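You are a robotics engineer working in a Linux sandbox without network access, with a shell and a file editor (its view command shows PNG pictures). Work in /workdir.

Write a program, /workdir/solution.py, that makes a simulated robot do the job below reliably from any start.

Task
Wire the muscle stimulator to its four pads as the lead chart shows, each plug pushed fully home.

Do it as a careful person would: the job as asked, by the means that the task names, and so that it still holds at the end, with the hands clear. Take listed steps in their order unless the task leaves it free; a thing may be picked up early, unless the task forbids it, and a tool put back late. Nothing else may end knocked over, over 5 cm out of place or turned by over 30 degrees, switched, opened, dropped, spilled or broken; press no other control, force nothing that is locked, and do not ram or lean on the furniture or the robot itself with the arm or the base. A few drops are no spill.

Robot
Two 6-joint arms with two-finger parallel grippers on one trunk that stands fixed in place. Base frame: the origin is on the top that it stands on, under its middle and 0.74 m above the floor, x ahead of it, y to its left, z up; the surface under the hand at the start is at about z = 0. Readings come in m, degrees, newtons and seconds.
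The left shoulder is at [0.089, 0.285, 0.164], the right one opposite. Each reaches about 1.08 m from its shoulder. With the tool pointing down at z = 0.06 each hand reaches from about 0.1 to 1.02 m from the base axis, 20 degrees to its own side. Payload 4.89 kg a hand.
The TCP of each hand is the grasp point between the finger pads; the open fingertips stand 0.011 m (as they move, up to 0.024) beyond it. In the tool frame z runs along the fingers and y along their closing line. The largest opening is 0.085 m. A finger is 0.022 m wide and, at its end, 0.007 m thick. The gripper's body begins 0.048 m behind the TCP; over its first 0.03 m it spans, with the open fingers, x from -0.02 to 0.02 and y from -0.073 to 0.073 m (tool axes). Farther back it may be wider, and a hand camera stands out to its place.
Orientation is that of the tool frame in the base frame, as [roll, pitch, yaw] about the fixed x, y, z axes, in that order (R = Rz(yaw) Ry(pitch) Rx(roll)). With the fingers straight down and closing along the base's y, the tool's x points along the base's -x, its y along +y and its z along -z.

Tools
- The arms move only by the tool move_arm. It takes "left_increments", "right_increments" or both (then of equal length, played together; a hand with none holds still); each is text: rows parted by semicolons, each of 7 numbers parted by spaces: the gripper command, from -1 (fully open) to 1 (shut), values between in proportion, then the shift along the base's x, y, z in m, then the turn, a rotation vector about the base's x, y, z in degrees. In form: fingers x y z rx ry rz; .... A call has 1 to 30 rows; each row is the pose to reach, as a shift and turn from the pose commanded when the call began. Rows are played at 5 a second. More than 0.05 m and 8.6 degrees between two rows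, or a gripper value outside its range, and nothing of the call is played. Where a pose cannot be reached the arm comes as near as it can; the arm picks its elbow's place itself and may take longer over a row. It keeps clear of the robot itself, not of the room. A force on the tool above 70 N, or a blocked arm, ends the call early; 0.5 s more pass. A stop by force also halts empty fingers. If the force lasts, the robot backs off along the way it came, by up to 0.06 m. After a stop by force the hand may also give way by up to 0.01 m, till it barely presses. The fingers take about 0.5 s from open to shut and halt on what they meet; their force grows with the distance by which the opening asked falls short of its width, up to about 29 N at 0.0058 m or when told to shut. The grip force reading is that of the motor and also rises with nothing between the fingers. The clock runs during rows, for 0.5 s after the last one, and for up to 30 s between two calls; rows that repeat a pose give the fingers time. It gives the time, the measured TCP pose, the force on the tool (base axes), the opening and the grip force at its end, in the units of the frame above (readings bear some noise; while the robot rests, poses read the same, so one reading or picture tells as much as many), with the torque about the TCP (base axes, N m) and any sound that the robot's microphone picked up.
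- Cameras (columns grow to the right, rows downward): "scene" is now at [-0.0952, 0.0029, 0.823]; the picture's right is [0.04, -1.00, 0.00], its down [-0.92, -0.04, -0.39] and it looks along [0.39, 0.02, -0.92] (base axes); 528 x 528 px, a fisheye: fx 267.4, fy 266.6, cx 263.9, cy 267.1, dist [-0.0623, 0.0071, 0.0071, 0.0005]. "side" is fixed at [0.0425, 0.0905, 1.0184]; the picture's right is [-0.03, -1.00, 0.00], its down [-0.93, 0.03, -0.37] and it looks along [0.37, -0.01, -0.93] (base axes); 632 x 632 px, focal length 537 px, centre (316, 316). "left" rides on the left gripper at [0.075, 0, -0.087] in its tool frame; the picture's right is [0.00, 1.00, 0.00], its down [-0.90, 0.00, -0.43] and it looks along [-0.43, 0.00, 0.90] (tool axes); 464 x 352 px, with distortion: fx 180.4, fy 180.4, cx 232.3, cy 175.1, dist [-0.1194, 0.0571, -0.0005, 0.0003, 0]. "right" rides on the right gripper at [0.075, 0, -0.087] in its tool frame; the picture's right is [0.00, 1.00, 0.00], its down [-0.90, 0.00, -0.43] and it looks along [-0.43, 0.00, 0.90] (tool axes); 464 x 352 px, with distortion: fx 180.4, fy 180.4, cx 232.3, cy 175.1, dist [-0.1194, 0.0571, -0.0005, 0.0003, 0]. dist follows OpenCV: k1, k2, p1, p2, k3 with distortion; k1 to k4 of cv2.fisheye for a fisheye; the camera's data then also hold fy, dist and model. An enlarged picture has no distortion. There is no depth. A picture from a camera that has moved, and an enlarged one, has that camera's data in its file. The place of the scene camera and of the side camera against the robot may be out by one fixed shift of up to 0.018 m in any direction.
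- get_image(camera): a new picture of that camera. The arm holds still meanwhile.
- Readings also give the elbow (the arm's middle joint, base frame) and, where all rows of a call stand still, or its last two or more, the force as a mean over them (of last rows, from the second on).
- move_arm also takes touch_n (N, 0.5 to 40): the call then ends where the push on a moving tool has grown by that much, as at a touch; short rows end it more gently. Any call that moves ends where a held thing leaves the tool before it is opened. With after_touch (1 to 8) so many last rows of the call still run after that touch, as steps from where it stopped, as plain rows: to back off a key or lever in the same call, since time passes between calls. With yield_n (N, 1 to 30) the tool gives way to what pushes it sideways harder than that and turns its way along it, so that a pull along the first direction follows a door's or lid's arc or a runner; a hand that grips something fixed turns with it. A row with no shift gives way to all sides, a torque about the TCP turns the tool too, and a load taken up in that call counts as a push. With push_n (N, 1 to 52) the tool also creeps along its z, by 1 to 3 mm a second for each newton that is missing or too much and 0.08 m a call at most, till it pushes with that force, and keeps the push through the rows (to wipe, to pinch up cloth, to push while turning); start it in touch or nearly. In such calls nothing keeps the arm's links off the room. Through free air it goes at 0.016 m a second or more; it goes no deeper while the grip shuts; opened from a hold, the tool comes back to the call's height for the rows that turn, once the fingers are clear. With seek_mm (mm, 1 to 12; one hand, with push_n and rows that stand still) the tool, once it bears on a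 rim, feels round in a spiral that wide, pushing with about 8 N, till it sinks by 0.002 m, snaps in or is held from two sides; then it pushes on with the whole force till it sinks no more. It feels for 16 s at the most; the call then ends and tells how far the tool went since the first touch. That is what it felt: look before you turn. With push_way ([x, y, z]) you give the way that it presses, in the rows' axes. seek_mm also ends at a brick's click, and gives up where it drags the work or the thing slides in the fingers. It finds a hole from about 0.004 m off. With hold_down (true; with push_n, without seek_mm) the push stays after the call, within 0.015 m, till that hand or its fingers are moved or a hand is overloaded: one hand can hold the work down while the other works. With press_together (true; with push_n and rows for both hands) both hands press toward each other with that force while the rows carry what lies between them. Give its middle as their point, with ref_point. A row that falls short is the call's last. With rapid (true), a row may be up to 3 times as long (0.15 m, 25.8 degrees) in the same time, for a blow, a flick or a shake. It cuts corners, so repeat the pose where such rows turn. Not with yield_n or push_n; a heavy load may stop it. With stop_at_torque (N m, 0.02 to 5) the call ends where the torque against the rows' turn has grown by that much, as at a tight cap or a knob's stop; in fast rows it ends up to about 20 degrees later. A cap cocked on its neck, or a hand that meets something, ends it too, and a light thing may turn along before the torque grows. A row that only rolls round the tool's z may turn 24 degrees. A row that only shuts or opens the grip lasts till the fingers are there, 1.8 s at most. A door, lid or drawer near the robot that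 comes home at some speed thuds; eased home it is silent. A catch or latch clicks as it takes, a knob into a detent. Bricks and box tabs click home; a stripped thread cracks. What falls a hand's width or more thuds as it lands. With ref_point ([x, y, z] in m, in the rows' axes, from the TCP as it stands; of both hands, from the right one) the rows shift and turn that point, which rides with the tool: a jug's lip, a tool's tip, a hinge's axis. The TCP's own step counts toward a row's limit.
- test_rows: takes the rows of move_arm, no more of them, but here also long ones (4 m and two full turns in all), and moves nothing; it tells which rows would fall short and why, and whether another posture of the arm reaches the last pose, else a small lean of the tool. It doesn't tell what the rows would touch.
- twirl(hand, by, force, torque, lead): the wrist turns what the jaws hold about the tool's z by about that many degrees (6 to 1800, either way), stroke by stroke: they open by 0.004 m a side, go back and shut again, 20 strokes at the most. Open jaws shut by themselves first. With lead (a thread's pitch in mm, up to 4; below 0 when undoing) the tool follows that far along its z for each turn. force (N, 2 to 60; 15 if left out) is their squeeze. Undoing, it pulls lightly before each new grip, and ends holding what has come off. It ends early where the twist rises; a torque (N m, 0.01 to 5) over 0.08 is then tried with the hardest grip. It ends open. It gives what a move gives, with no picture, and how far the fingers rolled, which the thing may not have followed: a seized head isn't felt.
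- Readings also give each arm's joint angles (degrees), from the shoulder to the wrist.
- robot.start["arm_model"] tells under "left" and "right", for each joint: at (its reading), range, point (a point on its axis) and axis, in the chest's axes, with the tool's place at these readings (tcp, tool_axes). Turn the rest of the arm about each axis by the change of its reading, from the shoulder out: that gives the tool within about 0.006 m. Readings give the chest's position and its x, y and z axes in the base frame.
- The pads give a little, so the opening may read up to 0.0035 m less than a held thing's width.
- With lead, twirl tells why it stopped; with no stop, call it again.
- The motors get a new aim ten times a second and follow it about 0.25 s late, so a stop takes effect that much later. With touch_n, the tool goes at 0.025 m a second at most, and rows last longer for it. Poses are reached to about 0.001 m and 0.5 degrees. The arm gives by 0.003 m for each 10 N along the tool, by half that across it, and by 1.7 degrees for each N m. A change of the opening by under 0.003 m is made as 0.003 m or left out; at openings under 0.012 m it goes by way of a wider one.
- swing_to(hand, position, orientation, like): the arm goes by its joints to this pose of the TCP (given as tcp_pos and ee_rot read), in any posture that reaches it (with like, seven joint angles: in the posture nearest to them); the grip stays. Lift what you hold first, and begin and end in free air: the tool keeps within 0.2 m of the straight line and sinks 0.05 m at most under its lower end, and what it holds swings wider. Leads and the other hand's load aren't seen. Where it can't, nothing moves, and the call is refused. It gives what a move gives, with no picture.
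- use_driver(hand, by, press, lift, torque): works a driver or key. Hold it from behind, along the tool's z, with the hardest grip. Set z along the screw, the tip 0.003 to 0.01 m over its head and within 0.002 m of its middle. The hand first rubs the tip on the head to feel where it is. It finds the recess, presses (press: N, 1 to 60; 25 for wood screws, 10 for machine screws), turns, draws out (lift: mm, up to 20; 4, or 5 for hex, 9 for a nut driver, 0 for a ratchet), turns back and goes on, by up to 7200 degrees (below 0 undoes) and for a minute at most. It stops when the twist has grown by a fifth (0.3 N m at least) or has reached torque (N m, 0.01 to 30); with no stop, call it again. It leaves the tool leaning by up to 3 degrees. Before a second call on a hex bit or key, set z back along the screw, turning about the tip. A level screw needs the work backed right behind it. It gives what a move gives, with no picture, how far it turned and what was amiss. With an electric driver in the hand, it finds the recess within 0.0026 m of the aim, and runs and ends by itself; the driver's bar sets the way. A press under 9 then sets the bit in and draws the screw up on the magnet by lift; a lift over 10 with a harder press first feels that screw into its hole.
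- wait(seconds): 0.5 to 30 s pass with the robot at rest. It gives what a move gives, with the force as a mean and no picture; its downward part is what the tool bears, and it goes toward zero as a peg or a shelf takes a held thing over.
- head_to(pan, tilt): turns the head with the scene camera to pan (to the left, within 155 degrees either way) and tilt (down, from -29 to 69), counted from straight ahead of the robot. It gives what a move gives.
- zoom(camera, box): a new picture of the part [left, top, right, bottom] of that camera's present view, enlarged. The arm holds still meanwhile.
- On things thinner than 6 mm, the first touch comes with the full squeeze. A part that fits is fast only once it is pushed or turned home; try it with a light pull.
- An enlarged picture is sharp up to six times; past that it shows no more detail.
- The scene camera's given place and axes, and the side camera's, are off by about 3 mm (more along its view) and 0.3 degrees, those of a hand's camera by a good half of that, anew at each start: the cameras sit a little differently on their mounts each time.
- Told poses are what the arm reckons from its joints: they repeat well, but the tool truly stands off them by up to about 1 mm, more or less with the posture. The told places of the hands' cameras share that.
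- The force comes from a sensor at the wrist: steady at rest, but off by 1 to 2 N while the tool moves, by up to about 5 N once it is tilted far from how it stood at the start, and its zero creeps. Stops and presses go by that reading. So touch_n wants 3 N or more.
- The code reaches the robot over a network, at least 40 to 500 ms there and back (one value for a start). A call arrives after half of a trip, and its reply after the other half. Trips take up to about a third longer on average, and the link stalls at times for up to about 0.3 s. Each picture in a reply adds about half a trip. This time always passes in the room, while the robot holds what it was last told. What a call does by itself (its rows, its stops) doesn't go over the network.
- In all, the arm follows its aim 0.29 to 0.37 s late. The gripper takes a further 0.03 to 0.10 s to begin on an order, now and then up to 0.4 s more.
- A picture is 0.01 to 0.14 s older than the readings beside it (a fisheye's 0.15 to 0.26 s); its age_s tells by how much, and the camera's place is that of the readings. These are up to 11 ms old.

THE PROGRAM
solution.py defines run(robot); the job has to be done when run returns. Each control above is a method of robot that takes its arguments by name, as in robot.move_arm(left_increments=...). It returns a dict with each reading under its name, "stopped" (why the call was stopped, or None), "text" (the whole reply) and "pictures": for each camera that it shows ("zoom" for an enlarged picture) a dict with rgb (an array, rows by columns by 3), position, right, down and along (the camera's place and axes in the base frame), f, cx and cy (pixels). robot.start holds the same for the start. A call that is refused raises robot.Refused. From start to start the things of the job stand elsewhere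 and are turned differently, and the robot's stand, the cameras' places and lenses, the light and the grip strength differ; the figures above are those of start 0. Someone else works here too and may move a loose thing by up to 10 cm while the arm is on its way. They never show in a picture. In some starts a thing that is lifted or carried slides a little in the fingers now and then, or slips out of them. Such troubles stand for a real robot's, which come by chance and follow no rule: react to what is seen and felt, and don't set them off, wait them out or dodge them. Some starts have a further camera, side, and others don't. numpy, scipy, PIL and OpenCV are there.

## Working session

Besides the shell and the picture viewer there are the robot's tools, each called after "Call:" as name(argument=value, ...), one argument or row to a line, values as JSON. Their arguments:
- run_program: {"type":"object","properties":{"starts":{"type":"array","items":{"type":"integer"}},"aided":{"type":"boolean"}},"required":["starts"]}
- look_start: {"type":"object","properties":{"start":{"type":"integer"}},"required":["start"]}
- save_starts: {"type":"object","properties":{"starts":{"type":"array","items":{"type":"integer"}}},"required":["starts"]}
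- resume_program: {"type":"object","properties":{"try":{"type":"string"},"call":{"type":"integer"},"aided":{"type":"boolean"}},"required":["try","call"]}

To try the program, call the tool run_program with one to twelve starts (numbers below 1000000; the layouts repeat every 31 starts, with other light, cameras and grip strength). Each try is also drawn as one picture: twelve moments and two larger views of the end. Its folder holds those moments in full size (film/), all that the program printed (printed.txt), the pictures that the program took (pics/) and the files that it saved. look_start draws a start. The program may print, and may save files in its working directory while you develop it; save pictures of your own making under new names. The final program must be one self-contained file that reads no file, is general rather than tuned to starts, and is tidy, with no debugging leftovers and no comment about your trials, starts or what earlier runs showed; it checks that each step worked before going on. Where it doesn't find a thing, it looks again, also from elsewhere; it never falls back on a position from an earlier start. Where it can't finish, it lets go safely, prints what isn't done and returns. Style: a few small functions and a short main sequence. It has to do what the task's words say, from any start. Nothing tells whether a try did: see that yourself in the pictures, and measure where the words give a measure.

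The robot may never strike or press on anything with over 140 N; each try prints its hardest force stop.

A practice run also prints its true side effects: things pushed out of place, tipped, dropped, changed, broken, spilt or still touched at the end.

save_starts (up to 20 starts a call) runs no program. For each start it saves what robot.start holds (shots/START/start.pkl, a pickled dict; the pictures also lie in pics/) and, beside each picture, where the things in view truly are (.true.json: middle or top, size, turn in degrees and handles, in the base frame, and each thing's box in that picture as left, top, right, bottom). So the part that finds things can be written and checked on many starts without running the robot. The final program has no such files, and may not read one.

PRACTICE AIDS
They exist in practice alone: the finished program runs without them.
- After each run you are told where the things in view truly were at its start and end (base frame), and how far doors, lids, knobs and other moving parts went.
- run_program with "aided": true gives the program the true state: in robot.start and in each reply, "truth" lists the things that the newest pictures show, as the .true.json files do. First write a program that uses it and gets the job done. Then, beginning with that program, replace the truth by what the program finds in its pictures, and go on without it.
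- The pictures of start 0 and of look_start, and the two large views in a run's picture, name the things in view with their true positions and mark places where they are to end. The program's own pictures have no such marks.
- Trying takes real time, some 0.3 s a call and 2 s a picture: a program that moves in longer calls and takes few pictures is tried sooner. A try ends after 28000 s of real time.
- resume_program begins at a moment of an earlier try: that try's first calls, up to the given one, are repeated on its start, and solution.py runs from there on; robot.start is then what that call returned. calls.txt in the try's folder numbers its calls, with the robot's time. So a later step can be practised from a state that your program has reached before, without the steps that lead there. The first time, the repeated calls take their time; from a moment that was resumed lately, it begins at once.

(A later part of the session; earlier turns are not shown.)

```bash
cd /workdir && sed -n 1,520p solution.py
```

```text
"""Wire the muscle stimulator to its four pads as the lead chart shows.

The head camera reads the chart, and surveys the table again before each step. A step seats one plug: first
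a lead's pad end, then its output end, while the other hand holds the stimulator down. Each hand aims with its
own camera, and a plug counts as home once it is heard to snap in. Other steps make room: they carry a lead to
a free place, free one that lies under the stimulator, slide the stimulator back a little, or draw a cord off the
robot or out of a tight corner. Lengths are in m, angles in degrees.
"""
from contextlib import suppress
from dataclasses import dataclass, field
from functools import partial
from itertools import islice, permutations, product

import cv2
import numpy as np
from numpy.lib.stride_tricks import sliding_window_view
from scipy import ndimage
from scipy.optimize import least_squares
from scipy.sparse.csgraph import dijkstra
from scipy.spatial import cKDTree
from scipy.spatial.distance import cdist
from scipy.spatial.transform import Rotation

X, Y, UP = np.eye(3)

HUES = {'red': -30, 'blue': 113, 'yellow': -80, 'green': -163}
CHROMA = {'red': 0.8, 'blue': 0.75, 'yellow': 0.9, 'green': 0.47}
GLYPHS = {'A': '0698880 0799991 0898992 0995993 2993993 3992994 4991895 5995996 6999997 7972698 8950498',
          'B': '7999871 8997997 8980898 8980897 8998992 8998994 8980898 8980799 9970898 9999996 8999861',
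          'C': '0589851 5999996 8981899 8980899 8980344 8980000 8970676 9970898 9981998 6999996 0589851',
          'D': '8898861 8999997 8980899 8980799 8980899 8980898 8980898 8980898 9980898 9999995 9999861'}
LETTER_SPOTS = np.stack(np.meshgrid(np.arange(-23, 24) / 21, np.arange(-26, 27) / 33), -1)

PIN, BODY, PLUG_RADIUS, FILLET, CORD = 0.014, 0.0282, 0.006, 0.001, 0.5
SLEEVE, SLEEVE_RADII = 0.01, (0.004, 0.0028)
BOARD, BOARD_TOP = (-0.075, 0.075, -0.11, 0.11), 0.008
DISC_RADIUS, DISC_TOP, HOLE_RADIUS = 0.0289, 0.01, 0.0023
PADS = np.array([[u, v, 0.028] for u in (0.037, -0.037) for v in (0.045, -0.045)])
CASE, CASE_TOP = (-0.055, 0.055, -0.1, 0.1), 0.074
LABEL, DISPLAY = (-0.02, 0.0435, -0.0878, 0.0878), (-0.0136, 0.0152, -0.0002, 0.08)
SOCKETS = np.array([[-0.055, v, 0.036] for v in (0.066, 0.022, -0.022, -0.066)])
HOME = 0.002
THINGS = {'pad': 'pad board', 'output': 'muscle stimulator'}
SHAPES = {'pad': (BOARD, BOARD_TOP), 'output': (CASE, CASE_TOP)}


class Trouble(Exception):
    """A step did not work."""


FAILURES = Trouble, ValueError, cv2.error  # A picture that shows too little can also make a fit fail.


# ---------------------------------------------------------------- geometry

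def unit(v):
    return v / np.linalg.norm(v, axis=-1, keepdims=True)


def turn(axis, degrees):
    return Rotation.from_rotvec(np.asarray(axis) * degrees, degrees=True).as_matrix()


def angle_of(R):
    return np.degrees(np.arccos(np.clip((np.trace(R) - 1) / 2, -1, 1)))


def heading(degrees):
    return turn(UP, degrees)[:, 0]


def tilted(pose):
    return turn(UP, pose[3]) @ turn([*pose[4:], 0, 0, 0][:3], 1)


def placed(pose, points):
    """Base-frame places of points of a thing whose pose is (x, y, z, yaw), or that with roll and pitch."""
    return np.asarray(points) @ tilted(pose).T + pose[:3]


def grid(low, high, step):
    """Points (x, y) of a rectangle, x along the rows."""
    return np.stack(np.meshgrid(*(np.arange(a, b + step / 2, step) for a, b in zip(low, high)), indexing='ij'), -1)


def at_height(xy, z):
    return np.concatenate([xy, np.full(np.shape(xy)[:-1] + (1,), z)], -1)


def inside(u, v, box):
    return (u > box[0]) & (u < box[1]) & (v > box[2]) & (v < box[3])


# ---------------------------------------------------------------- pictures

def enlarged(robot, camera, box):
    try:
        return robot.zoom(camera=camera, box=np.round(box).astype(int).ravel().tolist())['pictures']['zoom']
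    except robot.Refused as refusal:
        raise Trouble(f'the {camera} camera does not show that place: {refusal}') from refusal


def project(pic, points):
    """Pixels of base-frame points; the slight distortion of a hand camera is left out."""
    p = np.asarray(points) - pic['position']
    ray = np.stack([p @ pic['right'], p @ pic['down']], -1) / np.maximum(p @ pic['along'], 1e-4)[..., None]
    if pic.get('model') == 'fisheye':
        r = np.linalg.norm(ray, axis=-1, keepdims=True) + 1e-9
        ray *= np.arctan(r) * np.polyval([*pic['dist'][::-1], 1], np.arctan(r) ** 2) / r
    return ray * pic['f'] + [pic['cx'], pic['cy']]


def sample(image, pixels):
    return cv2.remap(np.float32(image), np.float32(pixels), None, cv2.INTER_LINEAR, borderMode=cv2.BORDER_REPLICATE)


def log_colours(pic):
    """The picture in logarithms, with its exposure and colour cast taken out."""
    rgb = np.float32(pic['rgb'])
    white = np.median(rgb[rgb.sum(-1) >= np.median(rgb.sum(-1))], 0)
    return np.log((rgb / (white + 1) + 0.08) / 1.08)


def top_view(pics, points):
    """The colours that the pictures show at a grid of points; neutral where none shows them."""
    total, weights = 0, 1e-6
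    for pic in pics:
        pixels = project(pic, points)
        margin = np.minimum(pixels, np.array(pic['rgb'].shape[1::-1]) - 1 - pixels).min(-1, keepdims=True)
        weight = np.clip(margin / 25, 0, 1) * (pic['f'] / 500) ** 4
        total, weights = total + weight * sample(log_colours(pic), pixels), weights + weight
    return np.float32(total / weights)


def hue_plane(image, colour):
    """Each pixel's colour as a complex number: 0 for grey, and real for this lead's hue."""
    red, green, blue = np.moveaxis(image, -1, 0)
    return (red - green + 1.155j * (blue - (red + green) / 2)) * np.exp(-1j * np.radians(HUES[colour]))


def tint(log, colour):
    """About 1 where the picture has this lead's colour, 0 where it is grey or of another colour."""
    hue = hue_plane(log, colour)
    return np.float32(np.maximum(hue.real - 2.5 * np.maximum(abs(hue.imag) - 0.15 * hue.real, 0), 0) / CHROMA[colour])


def disc(diameter, step):
    return cv2.getStructuringElement(cv2.MORPH_ELLIPSE, (int(diameter / step) | 1,) * 2)


def contrast(log, step):
    """Local contrast, limited so that print under glare counts as much as any."""
    grey = cv2.GaussianBlur(log[..., 0], (0, 0), 0.001 / step)
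    return np.tanh((grey - cv2.GaussianBlur(grey, (0, 0), 0.004 / step)) / 0.04)


def balanced(*zones):
    """A template from (zone, weight) pairs: the weighted sum of the image's means over the zones."""
    return sum(weight * zone / zone.sum() for zone, weight in zones)


def plug_template(u, v):
    half = BODY / 2
    return balanced((inside(u, v, (-half, half, -0.005, 0.005)), 0.8),
                    (inside(u, v, (-half - 0.016, -half, -0.002, 0.002)), 0.2),
                    (inside(u, abs(v), (-half, half, 0.007, 0.011)), -0.5),
                    (inside(u, abs(v), (-half - 0.01, -half - 0.001, 0.0045, 0.008)), -0.25),
                    (inside(u, v, (half + 0.001, half + 0.009, -0.006, 0.006)), -0.5))


def cord_template(u, v):
    return balanced((inside(u, v, (-0.01, 0.01, -0.0014, 0.0014)), 1),
                    (inside(u, abs(v), (-0.012, 0.012, 0.004, 0.009)), -2.5))


def board_template(u, v):
    r = np.hypot(abs(u) - PADS[0, 0], abs(v) - PADS[0, 1]) - DISC_RADIUS
    return balanced(((r > 0) & (r < 0.006), 0.5), ((r < 0) & (r > -0.006), -0.5))


def case_template(u, v):
    def rim(box, inner, outer):
        grow = np.array([-1, 1, -1, 1])
        return inside(u, v, box + outer * grow) & ~inside(u, v, box + inner * grow)
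    return sum(balanced((rim(box, -0.004, 0), weight), (rim(box, 0, 0.004), -weight))
               for box, weight in ((CASE, 0.15), (LABEL, -0.2), (DISPLAY, 0.15)))


def match(image, step, template, reach, yaws, slant=(0, 0)):
    """For each pixel, the best score of the template over these turns, and that turn.

    A round thing looks wider from the side; slant is how far the line of sight runs for each metre that it falls.
    """
    offsets, scores = grid([-round(reach / step) * step] * 2, [round(reach / step) * step] * 2, step), []
    for yaw in yaws:
        along, across = turn(UP, yaw)[:2, :2].T
        kernel = template(offsets @ along, offsets @ across / np.hypot(1, across @ slant))
        scores.append(cv2.filter2D(np.float32(image), -1, np.float32(kernel), borderType=cv2.BORDER_CONSTANT))
    return np.max(scores, 0), np.asarray(yaws)[np.argmax(scores, 0)]


def peaks(score, yaw, xy, least, apart):
    """Poses (x, y, 0, yaw) at the score's peaks, the best first."""
    score, found = score.copy(), []
    while score.max() > least:
        best = np.unravel_index(score.argmax(), score.shape)
        found.append(np.array([*xy[best], 0, yaw[best]]))
        score[np.linalg.norm(xy - xy[best], axis=-1) < apart] = 0
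    return found


def find_flat(pics, end, low, high, yaws, least):
    """Pose of the thing that takes this end of the leads, within a rectangle, or None."""
    template, z = (board_template, BOARD_TOP) if end == 'pad' else (case_template, CASE_TOP)
    step = 0.002
    xy = grid(np.subtract(low, 0.1), np.add(high, 0.1), step)
    score, yaw = match(contrast(top_view(pics, at_height(xy, z)), step), step, template, 0.11, yaws)
    return next(iter(peaks(score, yaw, xy, least, 9)), None)


def lead_mask(log, colour, step):
    """Soft mask of a colour, cut at half of its local strength so that shade and blur do not matter."""
    strength = cv2.morphologyEx(tint(log, colour), cv2.MORPH_CLOSE, disc(0.003, step))
    nearby = cv2.dilate(strength, disc(0.009, step))
    mask = np.clip((strength / np.maximum(nearby, 0.45) - 0.35) / 0.3, 0, 1) * (nearby > 0.38)
    bulky = cv2.morphologyEx(np.uint8(strength > 0.25), cv2.MORPH_OPEN, disc(0.032, step))
    return mask * (1 - cv2.dilate(bulky, disc(0.012, step)))


def find_plugs(mask, xy, step, yaws, slant=(0, 0), least=0.6):
    """Poses of the plugs that lie in a mask: the middle of the body, and the way the pin points."""
    thick = cv2.morphologyEx(mask, cv2.MORPH_OPEN, disc(0.007 * np.hypot(1, np.hypot(*slant)), step))
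    score, yaw = match((mask + thick) / 2, step, plug_template, 0.033, yaws, slant)
    return peaks(score * (score == cv2.dilate(score, disc(0.02, step))), yaw, xy, least, 0.01)


def find_cord(mask, xy, step, yaws, apart):
    """Poses along a cord, wherever it runs with none of its own colour close by."""
    score, yaw = match(mask, step, cord_template, 0.016, yaws)
    return peaks(score, yaw, xy, 0.4, apart)


# ---------------------------------------------------------------- reading

def letter_misfits(patch):
    """How unlike each of the letters a patch of a picture is, leaving out what a cord covers."""
    grey = np.exp(patch.mean(-1))
    grey[ndimage.maximum_filter(np.max([tint(patch, colour) for colour in HUES], 0), 3) > 0.4] = np.nan
    dark, light = np.nanpercentile(grey, [5, 70])
    windows = sliding_window_view(np.clip((light - grey) / (light - dark + 1e-3), 0, 1), (39, 27))
    glyphs = [np.float32([list(row) for row in rows.split()]) / 9 for rows in GLYPHS.values()]
    return [np.nanmean((windows - ndimage.gaussian_filter(np.pad(np.kron(glyph, np.ones((3, 3))), 3), 1)) ** 2, (2, 3)).min()
            for glyph in glyphs]


def read_letters(patches):
    """The letters A to D, one in each of four patches."""
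    misfits = np.array([letter_misfits(patch) for patch in patches])
    (best, order), (second, _) = sorted((misfits[range(4), order].sum(), order) for order in permutations(range(4)))[:2]
    if not best < min(0.4, second - 0.004):
        raise Trouble('the letters are not legible')
    return [list(GLYPHS)[k] for k in order]


def find_bars(pic):
    """The chart's coloured bars from the top down, each as (colour, left end, right end) in pixels."""
    log, choices = log_colours(pic), []
    for colour in HUES:
        parts, _ = ndimage.label(tint(log, colour) > 0.4)
        choices.append([])
        for part in np.flatnonzero(np.bincount(parts.ravel())[1:] > 100) + 1:
            pixels = np.argwhere(parts == part)[:, ::-1]
            middle = pixels.mean(0)
            _, spread, (way, _) = np.linalg.svd(pixels - middle, full_matrices=False)
            if spread[1] < 0.12 * spread[0] and abs(way[0]) > 0.6:
                along = (pixels - middle) @ way * np.sign(way[0])
                choices[-1].append((colour, *(middle + way * np.sign(way[0]) * t for t in (along.min(), along.max()))))
    for bars in product(*choices):
        left, right = np.array([bar[1:] for bar in bars]).swapaxes(0, 1)
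        length = np.linalg.norm(right - left, axis=1).mean()
        if np.ptp(right - left, axis=0).max() < 0.25 * length and np.ptp(left, axis=0).max() < 0.8 * length:
            return sorted(bars, key=lambda bar: bar[2][1])
    raise Trouble('the lead chart is not in view')


def chart_sheet(bars):
    """The map from (share of a bar's length, line) on the chart to pixels."""
    ends = [(side, row) for row in range(4) for side in (0, 1)]
    return cv2.findHomography(np.float32(ends), np.float32([end for bar in bars for end in bar[1:]]))[0]


def read_chart(pic):
    """(colour, pad letter) for the outputs 1 to 4."""
    bars = find_bars(pic)
    sheet, spots = chart_sheet(bars), LETTER_SPOTS * [0.081, 0.81] + [1.139, -0.145]
    letters = read_letters([sample(log_colours(pic), cv2.perspectiveTransform(spots + [0, row], sheet)) for row in range(4)])
    return [(bar[0], letter) for bar, letter in zip(bars, letters)]


def read_pads(pic, board):
    """The letter beside each of the board's pads."""
    spots = LETTER_SPOTS[..., ::-1] * [-0.03, -0.015]
    return read_letters([top_view([pic], placed(board, at_height(spots + [u, 2.03 * v], BOARD_TOP))) for u, v, _ in PADS])


# ---------------------------------------------------------------- fitting outlines

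def fit_edges(pic, image, outline, guess, spread, reaches, least):
    """Adjust the parameters of an outline till it lies on the image's edges; also gives the share that does.

    outline(p) gives points on the edges, and for each a step toward the side where the image is higher.
    """
    p, image = np.array(guess, float), cv2.GaussianBlur(np.float32(image), (0, 0), 0.8)
    for reach in reaches:
        points, uphill = outline(p)
        pixels = project(pic, points)
        along = project(pic, points + 1e-4 * uphill[:, 1]) - pixels
        normal = unit(along[:, ::-1] * [1, -1])
        normal *= np.sign(((project(pic, points + 1e-4 * uphill[:, 0]) - pixels) * normal).sum(1))[:, None]
        offsets = np.arange(-reach - 1, reach + 1.1, 0.25)
        profile = sample(image, pixels[:, None] + offsets[:, None] * normal[:, None])
        slope, offsets = (profile[:, 8:] - profile[:, :-8]) / 2, offsets[4:-4]
        steep = slope.max(1, keepdims=True)
        weight = np.maximum(slope - 0.6 * steep, 0) * (abs(offsets - offsets[slope.argmax(1), None]) < 3) + 1e-12
        edge = (weight * offsets).sum(1) / weight.sum(1)
        shown = ((pixels > 3) & (pixels < np.array(image.shape[::-1]) - 4)).all(1)
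        used = shown & (steep[:, 0] > least) & (abs(edge) < reach - 0.5)

        def misses(q):
            return (((project(pic, outline(q)[0]) - pixels) * normal).sum(1) - edge)[used] / max(reach / 6, 0.5)

        def costs(q):
            miss = misses(q)
            return np.r_[np.sign(miss) * np.sqrt(np.log1p(miss ** 2)), (q - guess) / spread]
        p = least_squares(costs, p, x_scale=spread, xtol=1e-4, ftol=1e-4).x
    return p, (abs(misses(p)) < 2).sum() / max(shown.sum(), 40)


def ring(middle, radius, count):
    """A level circle's points, with the outward and the running direction at each."""
    out = np.array([heading(a) for a in np.linspace(0, 360, count, endpoint=False)])
    return middle + radius * out, np.stack([out, np.cross(UP, out)], 1)


def frame_edges(box, z, sign):
    """A level rectangle's points, with the outward (or inward) and the running direction at each."""
    corners = np.array([[box[0], box[2], z], [box[1], box[2], z], [box[1], box[3], z], [box[0], box[3], z]])
    sides = [(np.linspace(a, b, 24)[2:-2], unit(b - a)) for a, b in zip(corners, np.roll(corners, -1, 0))]
    return (np.vstack([points for points, _ in sides]),
            np.vstack([np.tile([sign * np.cross(way, UP), way], (20, 1, 1)) for _, way in sides]))


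def joined(parts):
    return tuple(np.concatenate(part) for part in zip(*parts))


def flat_edges(end, eye):
    """The sharp edges of the board or the stimulator seen from a point, all in its own frame."""
    if end == 'output':
        return joined([frame_edges(LABEL, CASE_TOP, 1), frame_edges(DISPLAY, CASE_TOP, -1)])
    points, steps = joined([ring([*pad[:2], DISC_TOP], DISC_RADIUS, 40) for pad in PADS])
    points[((eye - points) * steps[:, 0]).sum(1) > 0, 2] = BOARD_TOP
    return joined([(points, steps)] + [ring(pad, HOLE_RADIUS, 16) for pad in PADS])


def fit_flat(pic, end, pose):
    """Exact pose (x, y, z, yaw, roll, pitch) of the board or the stimulator in a picture."""
    points, steps = flat_edges(end, (pic['position'] - pose[:3]) @ turn(UP, pose[3]))
    fitted, share = fit_edges(pic, np.exp(log_colours(pic)[..., 0]), lambda p: (placed(p, points), steps @ tilted(p).T),
                              np.r_[pose[:4], 0, 0], np.array([0.01, 0.01, 0.003, 5, 0.3, 0.3]), (12, 6, 3, 3), 0.01)
    if share < 0.3:
        raise Trouble(f'the {THINGS[end]} is not where it should be')
    return fitted


def plug_axes(axis, toward):
    """Columns: the way of the pin, the side, and the way across that lies nearest to the given one."""
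    side = unit(np.cross(toward, axis))
    return np.c_[axis, side, np.cross(axis, side)]


def plug_edges(eye, middle, axis, swell):
    """The outline of a plug seen from a point: the sides of its body and its sleeve, and the body's rims."""
    _, side, facing = plug_axes(axis, eye - middle).T
    profile = np.vstack([np.linspace((BODY / 2 - 0.001, PLUG_RADIUS), (0.002 - BODY / 2, PLUG_RADIUS), 16),
                         np.linspace((-BODY / 2, SLEEVE_RADII[0]), (-BODY / 2 - SLEEVE, SLEEVE_RADII[1]), 12)[5:-1]])
    along, radius, parts = profile[:, :1], profile[:, 1:], []
    grazing = radius / ((eye - middle) @ facing)
    for hand in (side, -side):
        out = grazing * facing + np.sqrt(1 - grazing ** 2) * hand
        parts.append((middle + along * axis + (radius + swell) * out, [[-normal, axis] for normal in out]))
        for way, fillet, angles in ((axis, 0, range(26, 66, 3)), (-axis, FILLET, range(52, 74, 2))):
            half = -facing if (eye - middle) @ way > BODY / 2 else facing
            cos, sin = np.cos(np.radians(angles))[:, None], np.sin(np.radians(angles))[:, None]
            core = middle + (BODY / 2 - fillet) * way + (PLUG_RADIUS - fillet) * (cos * half + sin * hand)
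            normal = unit(np.cross(cos * hand - sin * half, eye - core))
            normal *= np.sign(normal @ way)[:, None]
            parts.append((core + (fillet + swell) * normal, np.stack([-normal, cos * hand - sin * half], 1)))
    return joined(parts)


def chroma(pic, colour):
    """How much of this colour the picture has, in a measure that blur leaves edges in place in."""
    amount = hue_plane(np.exp(log_colours(pic)), colour).real
    return amount / np.percentile(amount, 98)


def fit_plug(pic, colour, middle, axis, spread):
    """Exact middle and axis of a plug; spread is how far it may be off: along, aside, in depth, pitch and heading."""
    axes = plug_axes(axis, pic['position'] - middle)

    def pose(p):
        return middle + axes @ p[:3], turn(axes[:, 1:] @ p[3:5], 1) @ axis
    fitted, share = fit_edges(pic, chroma(pic, colour), lambda p: plug_edges(pic['position'], *pose(p), p[5]),
                              np.zeros(6), np.r_[spread, 0.0001], (24, 10, 4, 3), 0.02)
    if share < 0.35:
        raise Trouble(f'the {colour} plug is not where it should be')
    return pose(fitted)


def seat_gap(pic, colour, hole, way):
    """How far the plug in a hole stands out from home, or None if no plug of this colour is seen there."""
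    _, side, facing = plug_axes(way, pic['position'] - hole).T
    step, flank = 0.00025, 0.0046
    out = np.arange(-0.03, 0.07, step)
    lines = hole - out[:, None] * way + np.array([[-flank], [flank]])[..., None] * side
    log = sample(log_colours(pic), project(pic, lines))
    hidden = np.clip(np.max([tint(log, other) for other in HUES if other != colour], 0) / 0.3 - 0.5, 0, 1)
    seen = 1.02 - ndimage.maximum_filter1d(hidden, 9)
    flanks, seen = (np.clip(tint(log, colour) / 0.6, 0, 1) * seen).sum(0), seen.sum(0)
    slant = abs((pic['position'] - hole) @ way / ((pic['position'] - hole) @ facing))
    half, gaps = BODY / 2 + slant * np.sqrt(PLUG_RADIUS ** 2 - flank ** 2), np.arange(-0.003, PIN, step)
    beyond = abs(out - BODY / 2 - gaps[:, None]) - half
    zones = (beyond < 0, 0.5), (abs(beyond + 0.002) < 0.002, 0.5), (abs(beyond - 0.002) < 0.002, -1)
    scores = sum(weight * (zone @ flanks) / (zone @ seen) for zone, weight in zones)
    best = np.argmax(scores + 0.13 * (gaps < HOME - 0.0007))
    return gaps[best] if scores.max() > 0.33 + 14 * max(gaps[best], 0) else None


def plug_before(pic, colour, hole, way):
    """Whether something of this colour, and as thick as a plug, shows before a hole."""
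    step, side = 0.0004, plug_axes(way, pic['position'] - hole)[:, 1]
    out, aside = np.moveaxis(grid((0, -0.016), (0.045, 0.016), step), -1, 0)
    mask = np.uint8(tint(top_view([pic], hole - out[..., None] * way + aside[..., None] * side), colour) > 0.35)
    core = cv2.erode(cv2.morphologyEx(mask, cv2.MORPH_CLOSE, disc(0.002, step)), disc(0.007, step))
    return core[inside(out, aside, (0.01, 0.036, -0.004, 0.004))].any()


def cord_beside(pic, middle, axis, colours, along, aside):
    """Whether a cord of one of these colours runs beside a lying lead, within these bounds along it and to either side."""
    step = 0.0003
    u, v = np.moveaxis(grid((along[0], -aside[1]), (along[1], aside[1]), step), -1, 0)
    view = top_view([pic], middle + u[..., None] * unit(axis * [1, 1, 0]) + v[..., None] * unit(np.cross(UP, axis)))
    return ((np.max([tint(view, colour) for colour in colours], 0) > 0.4) & (abs(v) >= aside[0])).sum() * step ** 2 > 1.2e-5


def finger_middle(pic, pose, opening, reach):
    """Where along the tool's y, within this reach of the TCP, the picture shows the middle between the two pads."""
    step = 0.00005
    half = round((opening / 2 + 0.009 + reach) / step)
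    y, z = np.meshgrid(np.arange(-half, half + 1) * step, np.linspace(-0.008, 0.018, 27))
    faces = sample(log_colours(pic).mean(-1), project(pic, pose[0] + np.dstack([0 * y + PAD_HALF, y, z]) @ pose[1].T))
    edges = np.sqrt(abs(ndimage.gaussian_filter1d(faces.mean(0), 3, order=1)))
    edges -= ndimage.gaussian_filter1d(edges, 20)
    shifts = np.arange(-round(reach / step), round(reach / step) + 1)
    pad = np.arange(round((opening / 2 - 0.0003) / step), round((opening / 2 + 0.0085) / step))
    middles = half + shifts[:, None]
    return shifts[(edges[middles + pad] * edges[middles - pad]).sum(1).argmax()] * step


# ---------------------------------------------------------------- the arms

SHOULDER, UPPER_ARM, FOREARM, SIDESTEP, WRIST, TOOL = np.array([0.06, -0.42, 0.164]), 0.425, 0.392, 0.134, 0.1, 0.242
MIRROR = {'right': np.array([1, 1, 1]), 'left': np.array([1, -1, 1])}
LIMITS = np.array([[-160, 160], [-85, 100], [12, 163], [-58, 265], [15, 165], [-168, 168]])
OTHER = {'right': 'left', 'left': 'right'}
LINK_CAPS = np.array([0, 0, 0, 0.012])
PARK = np.array([80, -15, 45, 30, 90, 0])
FINGERTIP, PAD_HALF = 0.0235, 0.011
LENS_PLACE, LENS_AXES = np.array([0.075, 0, -0.087]), np.array([[0, -0.9, -0.43], [1, 0, 0], [0, -0.43, 0.9]])
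# Balls (x, y, z, radius) that cover the nearly shut hand and its camera, in the tool frame.
HAND_BALLS = np.array([(x, side * y, z, r) for side in (1, -1) for x, y, z, r in (
    (0.006, 0.017, 0.018, 0.005), (-0.006, 0.017, 0.018, 0.005), (0, 0.014, 0.005, 0.01), (0, 0.019, -0.01, 0.012),
    (0, 0.03, -0.03, 0.016), (0, 0.038, -0.05, 0.018), (0, 0.048, -0.07, 0.019))] + [
    (0.081, 0, -0.1, 0.026), (0.05, 0, -0.125, 0.02), (-0.016, 0, -0.06, 0.02), (0, 0, -0.1, 0.04), (0, 0, -0.14, 0.04),
    (0, 0, -0.19, 0.042)])
FINGER_BALLS = HAND_BALLS[:, 2] > 0
HEEL = np.array([[-0.046, 0, -0.098, 0.014]])  # It stands out from the hand's back, opposite the camera.
KNUCKLE_EDGES = np.array([(0.0165, y, z, 0) for y in (0.019, -0.019) for z in np.linspace(-0.06, -0.02, 11)])


def ball_chain(start, end, radius, count):
    return np.c_[np.linspace(start, end, count), np.full(count, radius)]


POST_BALLS = np.vstack([ball_chain([0, 0, 0.02], [-0.1, 0, 0.8], 0.03, 20), [[0.035, 0, 0.085, 0.03]]])


def forward(hand, q):
    """The TCP pose at these joint angles, and balls covering the arm's outer links and its base."""
    pan, lift, elbow, pitch, swing, roll = np.radians(q)
    out, side = np.array([np.cos(pan), np.sin(pan), 0]), np.array([-np.sin(pan), np.cos(pan), 0])
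    joint = SHOULDER + UPPER_ARM * (np.sin(lift) * out + np.cos(lift) * UP)
    wrist = joint + FOREARM * (np.sin(lift + elbow) * out + np.cos(lift + elbow) * UP)
    slope = lift + elbow - pitch
    ahead, below = np.cos(slope) * out - np.sin(slope) * UP, -np.sin(slope) * out - np.cos(slope) * UP
    flange = wrist + SIDESTEP * side + WRIST * ahead
    z = np.sin(swing) * below + np.cos(swing) * side
    x = -np.cos(roll) * ahead - np.sin(roll) * np.cross(z, ahead)
    links = np.vstack([ball_chain(flange, flange - WRIST * ahead, 0.045, 3),
                       ball_chain(wrist + 0.07 * side, wrist - 0.013 * side, 0.045, 3),
                       ball_chain(wrist, joint, 0.045, 8), ball_chain(joint, joint + 0.147 * side, (0.058, 0.07, 0.097), 3),
                       ball_chain(joint + 0.138 * side, SHOULDER + 0.138 * side, 0.052, 8)[1:-1]])
    base = np.vstack([ball_chain(SHOULDER * [1, 1, 0], SHOULDER - 0.1 * UP, 0.075, 2),
                      ball_chain(SHOULDER - 0.06 * UP, SHOULDER + 0.02 * UP, 0.06, 3),
                      ball_chain(SHOULDER + 0.05 * side, SHOULDER + 0.136 * side, 0.058, 4)])
    m = MIRROR[hand]
    R = np.c_[x * m, np.cross(z * m, x * m), z * m]
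    return ((flange + TOOL * z) * m, R), links * np.r_[m, 1], base * np.r_[m, 1]
```

```bash
cd /workdir && sed -n 520,1050p solution.py
```

```text
def hand_balls(pose, balls=HAND_BALLS):
    return np.c_[balls[:, :3] @ pose[1].T + pose[0], balls[:, 3]]


def arm_balls(hand, q):
    pose, links, base = forward(hand, q)
    return np.vstack([hand_balls(pose), links, base + [0, 0, 0, 0.003]])


def strictly(gap):
    """A gap that the robot itself keeps, where falling short counts for much more."""
    return np.minimum(gap, 6 * gap)


def arms_apart(ours, theirs):
    """The room between one arm's balls and each set of the other's; the hands may come closer than the links."""
    gaps = cdist(theirs.reshape(-1, 4)[:, :3], ours[:, :3]).reshape(-1, len(ours), len(ours)) - theirs[..., 3:] - ours[:, 3]
    gaps[:, :len(HAND_BALLS), :len(HAND_BALLS)] += 0.016
    return strictly(gaps.min((1, 2)) - 0.028)


def gaps_between(ours, theirs):
    """For each of our balls, the gap to the nearest of theirs."""
    return (cdist(ours[:, :3], theirs[:, :3]) - theirs[:, 3]).min(1) - ours[:, 3]


def inverse(hand, pose):
    """Joint angles for a TCP pose, elbow up, or None."""
    p, x, z = (v * MIRROR[hand] for v in (pose[0], pose[1][:, 0], pose[1][:, 2]))
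    flange = p - TOOL * z - SHOULDER
    if np.hypot(*flange[:2]) <= SIDESTEP:
        return None
    pan = np.arctan2(flange[1], flange[0]) - np.arcsin(SIDESTEP / np.hypot(*flange[:2]))
    out, side = np.array([np.cos(pan), np.sin(pan), 0]), np.array([-np.sin(pan), np.cos(pan), 0])
    slope = np.arctan2(-z @ out, -z[2])
    ahead = np.cos(slope) * out - np.sin(slope) * UP
    wrist = flange - SIDESTEP * side - WRIST * ahead
    cosine = (wrist @ wrist - UPPER_ARM ** 2 - FOREARM ** 2) / (2 * UPPER_ARM * FOREARM)
    if abs(cosine) > 1:
        return None
    elbow = np.arccos(cosine)
    lift = np.arctan2(wrist @ out, wrist[2]) - np.arctan2(FOREARM * np.sin(elbow), UPPER_ARM + FOREARM * cosine)
    q = np.degrees([pan, lift, elbow, lift + elbow - slope, np.arccos(np.clip(z @ side, -1, 1)),
                    np.arctan2(-x @ np.cross(z, ahead), -x @ ahead)])
    return q if ((q > LIMITS[:, 0]) & (q < LIMITS[:, 1])).all() else None


def spin(hand, pose):
    """How far the joints have turned the hand about the vertical at a pose."""
    q = inverse(hand, pose)
    return 0 if q is None else q[0] - q[5]


def shifted(pose, by):
    return pose[0] + by, pose[1]


def between(a, b, share):
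    turning = Rotation.from_matrix(b[1] @ a[1].T).as_rotvec(degrees=True)
    return a[0] + share * (b[0] - a[0]), turn(turning, share) @ a[1]


def rows_apart(a, b, step):
    return max(np.linalg.norm(a[0] - b[0]) / step, angle_of(a[1] @ b[1].T) / 7)


def straight(start, end, step):
    """Poses along a straight line, one for each row."""
    count = max(1, int(np.ceil(rows_apart(start, end, step))))
    return [between(start, end, k / count) for k in range(1, count + 1)]


def through(corners, step):
    """Poses from corner to corner; each corner is repeated, so that it is not cut."""
    return [pose for a, b in zip(corners, corners[1:]) for pose in straight(a, b, step) + [b]]


def swung(hand, start, end, step):
    """Poses on the way from one set of joint angles to another, one for each row."""
    probe = [forward(hand, q)[0] for q in np.linspace(start, end, 13)]
    count = int(np.ceil(12.5 * max(rows_apart(a, b, step) for a, b in zip(probe, probe[1:]))))
    return [forward(hand, q)[0] for q in np.linspace(start, end, count + 1)[1:]]


class Arm:
    """One arm, with its latest readings, the sounds of this step, balls that cover it and the pose it was last told."""

    def __init__(self, robot, hand):
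        self.robot, self.hand, self.heard = robot, hand, ''
        self.read(robot.start)
        self.told, self.opening, self.bracing = self.pose, min(self.width, 0.085), False
        self.taken_at, self.taken_width, self.anchor, self.docked, self.lens_shift = None, 0, None, False, 0

    def read(self, reply):
        def value(name):
            return np.array(reply[f'{self.hand}_{name}'])
        self.pose = value('tcp_pos'), Rotation.from_euler('xyz', value('ee_rot'), degrees=True).as_matrix()
        self.q, self.width, self.force = np.delete(value('joint angles'), 2), value('width'), value('wrist_force')
        self.stopped = reply['stopped']
        self.heard += reply['text'].partition('heard:')[2].partition('\n')[0]
        self.balls = arm_balls(self.hand, self.q)

    def play(self, poses, at_once=20, **options):
        """Go through these poses, so many in each call; False if the arm was stopped or fell short."""
        for first in range(0, len(poses), at_once):
            part, start = poses[first:first + at_once], self.told
            rows = [[1 - self.opening / 0.0425, *(p - start[0]),
                     *Rotation.from_matrix(R @ start[1].T).as_rotvec(degrees=True)] for p, R in part]
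            text = '; '.join(' '.join(f'{number:.5f}' for number in row) for row in rows)
            try:
                self.read(self.robot.move_arm(**{f'{self.hand}_increments': text}, **options))
            except self.robot.Refused as refusal:
                raise Trouble(f'a move of the {self.hand} arm was refused: {refusal}') from refusal
            load, (p, R) = np.linalg.norm(self.force), part[-1]
            if self.stopped or np.linalg.norm(self.pose[0] - p) > 0.003 + 0.0004 * load \
                    or angle_of(self.pose[1] @ R.T) > 3 + 0.1 * load:
                self.told = self.pose
                return False
            self.told = between(part[-1], self.pose, 0.25 if load < 2.5 else 0)
        return True

    def follow(self, poses, **options):
        if not self.play(poses, **options):
            raise Trouble(f'the {self.hand} arm did not get there: {self.stopped}')

    def go(self, pose, step=0.04, **options):
        self.follow(straight(self.told, pose, step), **options)

    def grip(self, opening):
        self.opening = opening
        self.play([self.told])

    def take(self, anchor):
        """Shut the fingers on a lead whose other end is plugged in at this anchor, if any."""
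        self.taken_at, self.anchor = self.pose, anchor
        self.grip(0)
        self.taken_width = self.width

    def still_holds(self):
        """Whether what the fingers took is still between them, and not just a cord in its place."""
        return self.taken_at is not None and self.width > max(self.taken_width - 0.003, 0.001)

    def release(self, opening):
        self.grip(opening)
        self.taken_at, self.anchor, self.docked = None, None, False

    def look(self, at, zoom):
        """An undistorted picture from the hand camera, enlarged round a point."""
        lens, (p, R) = self.robot.start['pictures'][self.hand], self.pose
        size = np.array(lens['rgb'].shape[1::-1])
        ray = (R.T @ (at - p) - LENS_PLACE) @ LENS_AXES
        middle = np.clip(lens['f'] * ray[:2] / ray[2] + size / 2, size / zoom / 2, size - size / zoom / 2)
        pic = enlarged(self.robot, self.hand, [middle - size / zoom / 2, middle + size / zoom / 2])
        return dict(pic, position=pic['position'] + self.lens_shift * R[:, 1])


# ---------------------------------------------------------------- the scene

@dataclass
class Lead:
    """A line of the chart, with the ends ('pad', 'output') that were put in and what has been tried so far.

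    An end is done once it has been heard to snap in, unless it is seen to stand out by a gap afterwards.
    """
    colour: str
    output: int
    letter: str
    pad: int
    seated: set = field(default_factory=set)
    snapped: set = field(default_factory=set)
    gaps: dict = field(default_factory=dict)
    landings: list = field(default_factory=list)
    setbacks: list = field(default_factory=list)
    grips_tried: list = field(default_factory=list)
    braces_tried: list = field(default_factory=list)
    tries: int = 0
    snags: int = 0
    tugs: int = 0
    slides: int = 0
    moved: bool = False

    def undone(self):
        return [end for end in THINGS if end not in self.snapped or self.gaps.get(end, 0) > HOME]

    def unplug(self, end):
        self.seated.discard(end)
        self.snapped.discard(end)
        self.gaps.pop(end, None)


@dataclass
class Scene:
    """What the head camera shows. Marks are the points of the table that have a lead's colour."""
    eye: np.ndarray
    arms: dict
    leads: list
    poses: dict
    first: 'Scene' = None
    wall: float = 9.0
    clutter: np.ndarray = None
    tall: np.ndarray = None
    marks: dict = field(default_factory=dict)
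    cords: dict = field(default_factory=dict)
    plugs: dict = field(default_factory=dict)
    obstacles: list = field(default_factory=list)
    braces: dict = field(default_factory=dict)

    def hole(self, lead, end):
        """Where this end of the lead belongs, and the way that it goes in."""
        pose = self.poses[end]
        if end == 'pad':
            return placed(pose, PADS[lead.pad]), -UP
        return placed(pose, SOCKETS[lead.output]), heading(pose[3])

    def by_the_board(self, xy):
        """Which places lie on the board's side of the table, and not on the stimulator's."""
        return abs(xy[..., 1] - self.poses['pad'][1]) < abs(xy[..., 1] - self.poses['output'][1])

    def lies_away(self, lead):
        return not len(self.marks[lead.colour]) or not self.by_the_board(self.marks[lead.colour].mean(0))

    def seated_body(self, lead, end, length):
        hole, way = self.hole(lead, end)
        return hole - np.linspace(0.004, length, 8)[:, None] * way

    def anchor(self, lead):
        """Where the cord leaves the seated plug of a half-wired lead; None for any other lead."""
        return self.seated_body(lead, *lead.seated, BODY + SLEEVE)[-1] if len(lead.seated) == 1 else None

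    def shadow(self, points):
        """The points of the table that these points hide from the head camera."""
        return (self.eye + (points - self.eye) * self.eye[2] / (self.eye[2] - points[..., 2:]))[..., :2]

    def cover(self, end):
        """The points of the table that the board or the stimulator stands on or hides."""
        box, top = SHAPES[end]
        return self.shadow(np.vstack([footprint(self.poses[end], box, z) for z in np.linspace(0, top, 5)]))

    def map_obstacles(self):
        """List what stands on the table, each as the points that it covers and its height."""
        board, case = self.poses['pad'], self.poses['output']
        found = [(self.clutter, 0.2), (self.tall, 0.32), (footprint(case, CASE), CASE_TOP), (footprint(board, BOARD), BOARD_TOP),
                 (np.vstack([ring(pad, 0.012, 12)[0] for pad in placed(board, PADS)]), PADS[0, 2])]
        for lead in self.leads:
            for end in lead.seated.difference(lead.undone()):
                body = self.seated_body(lead, end, 0.045)
                found.append((np.vstack([ring(point, PLUG_RADIUS, 6)[0] for point in body]), body[-1, 2] + PLUG_RADIUS))
        self.obstacles = [(cKDTree(points[:, :2]), top) for points, top in found if len(points)]
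        self.braces = {}

    def gap_to(self, balls):
        """The least gap between these balls and what stands on the table."""
        gaps = []
        for tree, top in self.obstacles:
            beside, above = tree.query(balls[:, :2])[0], balls[:, 2] - top
            gaps.append(np.where(beside < 0.0036, above, np.hypot(beside, np.maximum(above, 0))) - balls[:, 3])
        return np.min(gaps)


def footprint(pose, box, z=0):
    return placed(pose, at_height(grid(box[::2], box[1::2], 0.005), z).reshape(-1, 3))


def distance_to(xy, points, most=1.0):
    """How far each of the places xy lies from the nearest of the points, on the table."""
    if not len(points):
        return np.full(np.shape(xy)[:-1], most)
    tree = cKDTree(np.asarray(points)[:, :2])
    return np.minimum(tree.query(np.asarray(xy)[..., :2], distance_upper_bound=most)[0], most)


def near(xy, points, distance):
    return distance_to(xy, points, distance) < distance


class Head:
    """The camera on the robot's head."""

    def __init__(self, robot):
        self.robot, self.lens, self.chart, self.first = robot, None, None, None
        self.shift, self.calibrated = np.zeros(3), False

    def corrected(self, pic):
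        return dict(pic, position=pic['position'] + self.shift)

    def correct(self, shift):
        """Take the camera to stand off its told place by this shift, and forget what was surveyed before."""
        self.shift, self.first = shift, None
        self.lens, self.chart = self.corrected(self.lens), self.corrected(self.chart)

    def aim(self, pan):
        self.robot.head_to(pan=pan, tilt=67)
        self.lens = self.corrected(self.robot.get_image(camera='scene')['pictures']['scene'])

    def look(self, points):
        """An undistorted picture that takes in these points."""
        pixels = project(self.lens, points)
        middle, half = (pixels.min(0) + pixels.max(0)) / 2, np.ptp(pixels, axis=0).max() / 2
        box = np.clip([middle - half, middle + half], 0, self.lens['rgb'].shape[1::-1])
        return self.corrected(enlarged(self.robot, 'scene', box))

    def look_over(self, xs, ys):
        return self.look([[x, y, 0] for x in np.linspace(*xs, 3) for y in np.linspace(*ys, 3)])

    def behind_chart(self, xy):
        """Which places on the table the chart hides."""
        sheet = np.linalg.inv(chart_sheet(find_bars(self.chart)))
        spots = cv2.perspectiveTransform(project(self.chart, at_height(xy, 0)), sheet)
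        return inside(spots[..., 0], spots[..., 1], (-0.3, 1.3, -2.5, 3.6))


def find_wall(view, xy):
    """The y of the dark crease at the foot of a wall to the left, if there is one."""
    view = view[xy[:, 0, 0] > 0.25]
    wide, narrow = (ndimage.gaussian_filter1d(view.mean(-1), width, 1) for width in (12, 2))
    cords = ndimage.maximum_filter(np.max([tint(view, colour) for colour in HUES], 0) > 0.25, 5)
    dip = np.median((wide - narrow) * ~cords, 0) * (xy[0, :, 1] > 0.5)
    return xy[0, dip.argmax(), 1] if dip.max() > 0.1 else 9.0


def large_parts(mask, gap, area, step):
    """The parts of a mask, joined over this gap, that cover at least this area."""
    parts, _ = ndimage.label(cv2.dilate(np.uint8(mask), disc(gap, step)))
    return (np.bincount(parts.ravel(), mask.ravel())[parts] * step ** 2 > area) & (parts > 0)


def long_parts(mask, gap, length, step):
    """The parts of a mask, joined over this gap, that reach over at least this length."""
    parts, _ = ndimage.label(cv2.dilate(np.uint8(mask), disc(gap, step)))
    spans = [np.hypot(*(np.array(parts[box].shape) * step - gap)) for box in ndimage.find_objects(parts)]
    return np.array([0, *spans])[parts] > length


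def find_clutter(view, step, known):
    """Mask of whatever else stands on the table, with all that it hides."""
    edges = (ndimage.gaussian_gradient_magnitude(view.mean(-1), 0.002 / step) > 15 * step) & ~known
    edges &= large_parts(edges, 0.012, 0.0006, step)
    border = int(0.05 / step)
    closed = cv2.morphologyEx(np.pad(np.uint8(edges), border), cv2.MORPH_CLOSE, disc(0.06, step))
    closed[-border:] = closed[:, :border] = 1
    filled = ndimage.binary_fill_holes(closed)[border:-border, border:-border]
    return filled & large_parts(filled, step, 0.003, step)


def find_flats(pics):
    """Poses of the board, which takes the leads' pad ends, and of the stimulator."""
    poses = {}
    for end, low, high, least in ('pad', (0.1, -0.3), (0.55, 0.6), 0.45), ('output', (0.2, -0.1), (0.5, 0.7), 0.35):
        found = (find_flat(pics, end, low, high, range(-most, most + 1, 3), least) for most in (45, 87))
        poses[end] = next((pose for pose in found if pose is not None), None)
        if poses[end] is None:
            raise Trouble(f'the {THINGS[end]} is not in view')
    return poses


def find_leads(scene, masks, xy, step):
    """Note the marks, the cord and the loose plugs of each lead, each spot with the height of what it lies on."""
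    board = scene.shadow(footprint(scene.poses['pad'], BOARD, BOARD_TOP))
    joined = long_parts(sum(masks.values()) > 0.5, 0.009, 0.044, step)  # One cord may cut a piece off another.
    for colour, mask in masks.items():
        mask = mask * joined * long_parts(mask > 0.5, 0.009, 0.025, step)
        scene.marks[colour], scene.cords[colour], scene.plugs[colour] = xy[mask > 0.5], [], []
        lead = next(lead for lead in scene.leads if lead.colour == colour)
        if len(scene.marks[colour]):
            crop = ndimage.find_objects(cv2.dilate(np.uint8(mask > 0.5), disc(0.02, step)))[0]
            seated = [spot for end in lead.seated for spot in scene.shadow(scene.seated_body(lead, end, 0.05))]
            cord = find_cord(mask[crop], xy[crop], step, range(0, 180, 10), 0.015)
            slant = (scene.marks[colour].mean(0) - scene.eye[:2]) / scene.eye[2]
            plugs = find_plugs(mask[crop], xy[crop], step, range(0, 360, 10), slant)
            scene.cords[colour] = [spot for spot in cord if not near(spot, seated, 0.05) and not near(spot, plugs, 0.03)]
            scene.plugs[colour] = [plug for plug in plugs if not near(plug, seated, 0.02)][:2 - len(lead.seated)]
            for spot in scene.cords[colour] + scene.plugs[colour]:
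                spot[2] = BOARD_TOP * near(spot, board, 0.004)


def check_seats(head, scene, end, leads):
    """Measure how deep these leads' plugs sit at this end; those that are gone count as loose again."""
    pose, box = scene.poses[end], BOARD if end == 'pad' else (-0.12, 0.06, -0.11, 0.11)
    pic = head.look(footprint(pose, box, 0.04))
    scene.poses[end] = fit_flat(pic, end, pose)
    for lead in leads:
        gap = seat_gap(pic, lead.colour, *scene.hole(lead, end))
        if gap is not None:
            lead.gaps[end] = gap
        elif not plug_before(pic, lead.colour, *scene.hole(lead, end)):
            lead.unplug(end)
    scene.poses[end] = pose


def map_table(scene, head, pics):
    """Find the leads, and what else stands on the table, in the head camera's pictures."""
    step = 0.0015
    xy = grid((0.0, -0.5), (0.66, 1.0), step)
    view = top_view(pics, at_height(xy, 0.004))
    scene.wall = find_wall(view, xy)
    bases = near(xy, scene.shadow(np.vstack([forward(hand, PARK)[2][:, :3] for hand in MIRROR])), 0.11)
    post = near(xy, scene.shadow(POST_BALLS[[0, 1, 2, -1], :3]), 0.07)
    label = near(xy, scene.shadow(footprint(scene.poses['output'], LABEL, CASE_TOP)), 0.008)
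    things = near(xy, np.vstack([scene.cover(end) for end in THINGS]), 0.025)
    masks = {colour: lead_mask(view, colour, step) * ~label for colour in HUES}
    masks['blue'] *= ~near(xy, scene.shadow(np.vstack([forward(hand, PARK)[2][3:, :3] for hand in MIRROR])), 0.085)
    coloured = cv2.dilate(np.uint8(sum(masks.values()) > 0.5), disc(0.022, step)) > 0
    chart = head.behind_chart(xy)
    clutter = chart | find_clutter(view, step, bases | post | things | coloured | (xy[..., 1] > scene.wall - 0.03))
    scene.clutter = xy[::4, ::4][clutter[::4, ::4]]
    scene.first = head.first = head.first or scene
    scene.clutter = np.unique(np.vstack([scene.clutter, scene.first.clutter]), axis=0)
    topless = scene.shadow(at_height(scene.clutter, 0.2))[:, 0] > xy[..., 0].max()  # Its top is not surveyed.
    scene.tall = scene.clutter[topless & ~near(scene.clutter, xy[::4, ::4][chart[::4, ::4]], 0.08)]
    find_leads(scene, {colour: mask * ~clutter * (xy[..., 1] < scene.wall + 0.01) for colour, mask in masks.items()},
               xy, step)
    scene.map_obstacles()


def survey(head, arms, leads):
    """Find everything on the table; both arms have to be parked."""
    pics = [head.look_over((0.02, 0.66), (y - 0.24, y + 0.24)) for y in (-0.24, 0.22, 0.7)]
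    scene = Scene(pics[0]['position'], arms, leads, find_flats(pics))
    popped = any('pop' in arm.heard for arm in arms.values())
    for end in THINGS:
        if doubtful := [lead for lead in leads if end in lead.seated and (popped or end in lead.undone())]:
            check_seats(head, scene, end, doubtful)
    for arm in arms.values():
        arm.heard = ''
    map_table(scene, head, pics)
    return scene


def look_at_chart(head):
    """An enlarged picture of the lead chart."""
    for y in (0.15, -0.1, 0.4, -0.35):
        wide = head.look_over((0.45, 0.9), (y - 0.28, y + 0.28))
        with suppress(Trouble):
            corners = np.float32([[[-0.4, -2.5], [1.4, -2.5], [-0.4, 4], [1.4, 4]]])
            pixels = cv2.perspectiveTransform(corners, chart_sheet(find_bars(wide)))[0] - [wide['cx'], wide['cy']]
            return head.look(wide['position'] + wide['along'] * wide['f'] + pixels @ [wide['right'], wide['down']])
    raise Trouble('the lead chart is not in view')


def read_wiring(head):
    """The leads as the chart lists them, each with its output and its pad."""
    head.chart = look_at_chart(head)
    board = find_flats([head.look_over((0.02, 0.66), (y - 0.24, y + 0.24)) for y in (-0.1, 0.35)])['pad']
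    letters = read_pads(head.look(footprint(board, 1.15 * np.array(BOARD))), board)
    return [Lead(colour, output, letter, letters.index(letter))
            for output, (colour, letter) in enumerate(read_chart(head.chart))]


# ---------------------------------------------------------------- keeping clear

def clearance(scene, hand, pose, alone=False):
    """The least gap, at this pose, between the arm and the scene, itself and (unless alone) the other arm."""
    q = inverse(hand, pose)
    if q is None:
        return -1
    (_, links, base), tool = forward(hand, q), hand_balls(pose)
    balls, wide = np.vstack([tool, links]), np.vstack([tool, hand_balls(pose, HEEL), links + LINK_CAPS])
    own = min(gaps_between(balls[:len(tool) + 6], base).min() - 0.032, gaps_between(tool, links[8:]).min() - 0.03,
              (LIMITS[2, 1] - 4.3 - q[2]) / 200)
    gaps = [strictly(own), scene.wall - 0.005 - (balls[:, 1] + balls[:, 3]).max(), scene.gap_to(wide),
            np.subtract(*np.vstack([tool[~FINGER_BALLS], wide[len(tool):]])[:, 2:].T).min() + 0.01,
            gaps_between(balls, POST_BALLS).min()]
    if not alone:
        gaps.append(arms_apart(np.vstack([balls, base]), scene.arms[OTHER[hand]].balls)[0])
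    return min(gaps)


def room(scene, hand, *poses):
    return min(clearance(scene, hand, pose) for pose in poses)


def best_of(options, gap_of, enough=0.015, least=0.002):
    """Of (cost, option) pairs, the option with the most room for its cost; None if none has room."""
    best, score = None, -np.inf
    for cost, option in sorted(options, key=lambda pair: pair[0]):
        if enough - cost <= score:
            break
        gap = min(gap_of(option), enough)
        if gap > least and gap - cost > score:
            best, score = option, gap - cost
    return best


def ways(arm, stops):
    """(cost, joint angles) of ways through these stops: direct, raised or swung out at the ends, or round by the front."""
    for detours in product([(0, 0), (0, 10), (0, 20), (0, 35), (15, 5), (30, 15)], repeat=2):
        first, last = (q - [out, up, 0, up / 2, 0, 0] for q, (out, up) in zip((stops[0], stops[-1]), detours))
        yield np.sum(detours) / 4000, [stops[0], first, *stops[1:-1], last, stops[-1]]
    ends = [forward(arm.hand, q)[0] for q in (stops[0], stops[-1])]
    for *p, (_, R) in product((0.25, 0.37, 0.5), (-0.3, -0.15, 0, 0.15), (0.2, 0.3, 0.42), ends):
        hub = np.array(p) * MIRROR[arm.hand]
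        if (q := inverse(arm.hand, (hub, R))) is not None:
            there, on = np.diff([stop[0] - stop[5] for stop in (stops[0], q, stops[-1])])
            wound = (abs(there) + abs(on) - abs(there + on)) * (arm.taken_at is not None)
            yield sum(np.linalg.norm(hub - end[0]) for end in ends) / 70 + wound / 20000, [stops[0], q, stops[-1]]


def travel(arm, scene, goal, via=(), step=0.045, least=-0.005):
    """Swing the arm to a pose by the shortest way that passes everything and leaves a held lead's cord slack."""
    stops = [inverse(arm.hand, pose) for pose in (arm.told, *via, goal)]
    stops[0] = arm.q if stops[0] is None else stops[0]
    if any(q is None for q in stops):
        raise Trouble(f'that is out of the {arm.hand} arm\'s reach')

    def path(corners):
        return [pose for a, b in zip(corners, corners[1:]) for pose in swung(arm.hand, a, b, step)] or [goal]

    def gap(corners):
        least_gap, floor = 1, min(arm.told[0][2], goal[0][2]) - 0.04
        for pose in path(corners):
            if least_gap > least and min(np.linalg.norm(pose[0] - end[0]) for end in (arm.told, goal)) > 0.03:
                slack = 1 if arm.anchor is None else CORD - np.linalg.norm(pose[0] - arm.anchor)
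                least_gap = min(least_gap, clearance(scene, arm.hand, pose), pose[0][2] - floor, slack)
        return least_gap
    corners = best_of(ways(arm, stops), gap, 0.02, least)
    if corners is None:
        raise Trouble(f'the {arm.hand} arm has no clear way there')
    arm.follow(path(corners))


def rise(arm, scene):
    """Raise the hand from among the wired cords. One that has caught on it is felt, and slackened till it drops off."""
    for roll in (0, 0, 20, -40, 0):
        p, R = arm.told
        lift, floor = max(0.26 - p[2], 0), min(clearance(scene, arm.hand, arm.told), 0) - 0.002
        tops = [(p + share * lift * (UP + ahead * X), turn(R[:, 0], roll) @ R)
                for share, ahead in product((1, 0.7, 0.4), (0, 0.3, 0.7))]
        top = next((top for top in tops if room(scene, arm.hand, *straight(arm.told, top, 0.02)) > floor), None)
        if top is None or lift < 0.02 or arm.play(straight(arm.told, top, 0.005), 30, touch_n=3.5) or not arm.stopped:
```

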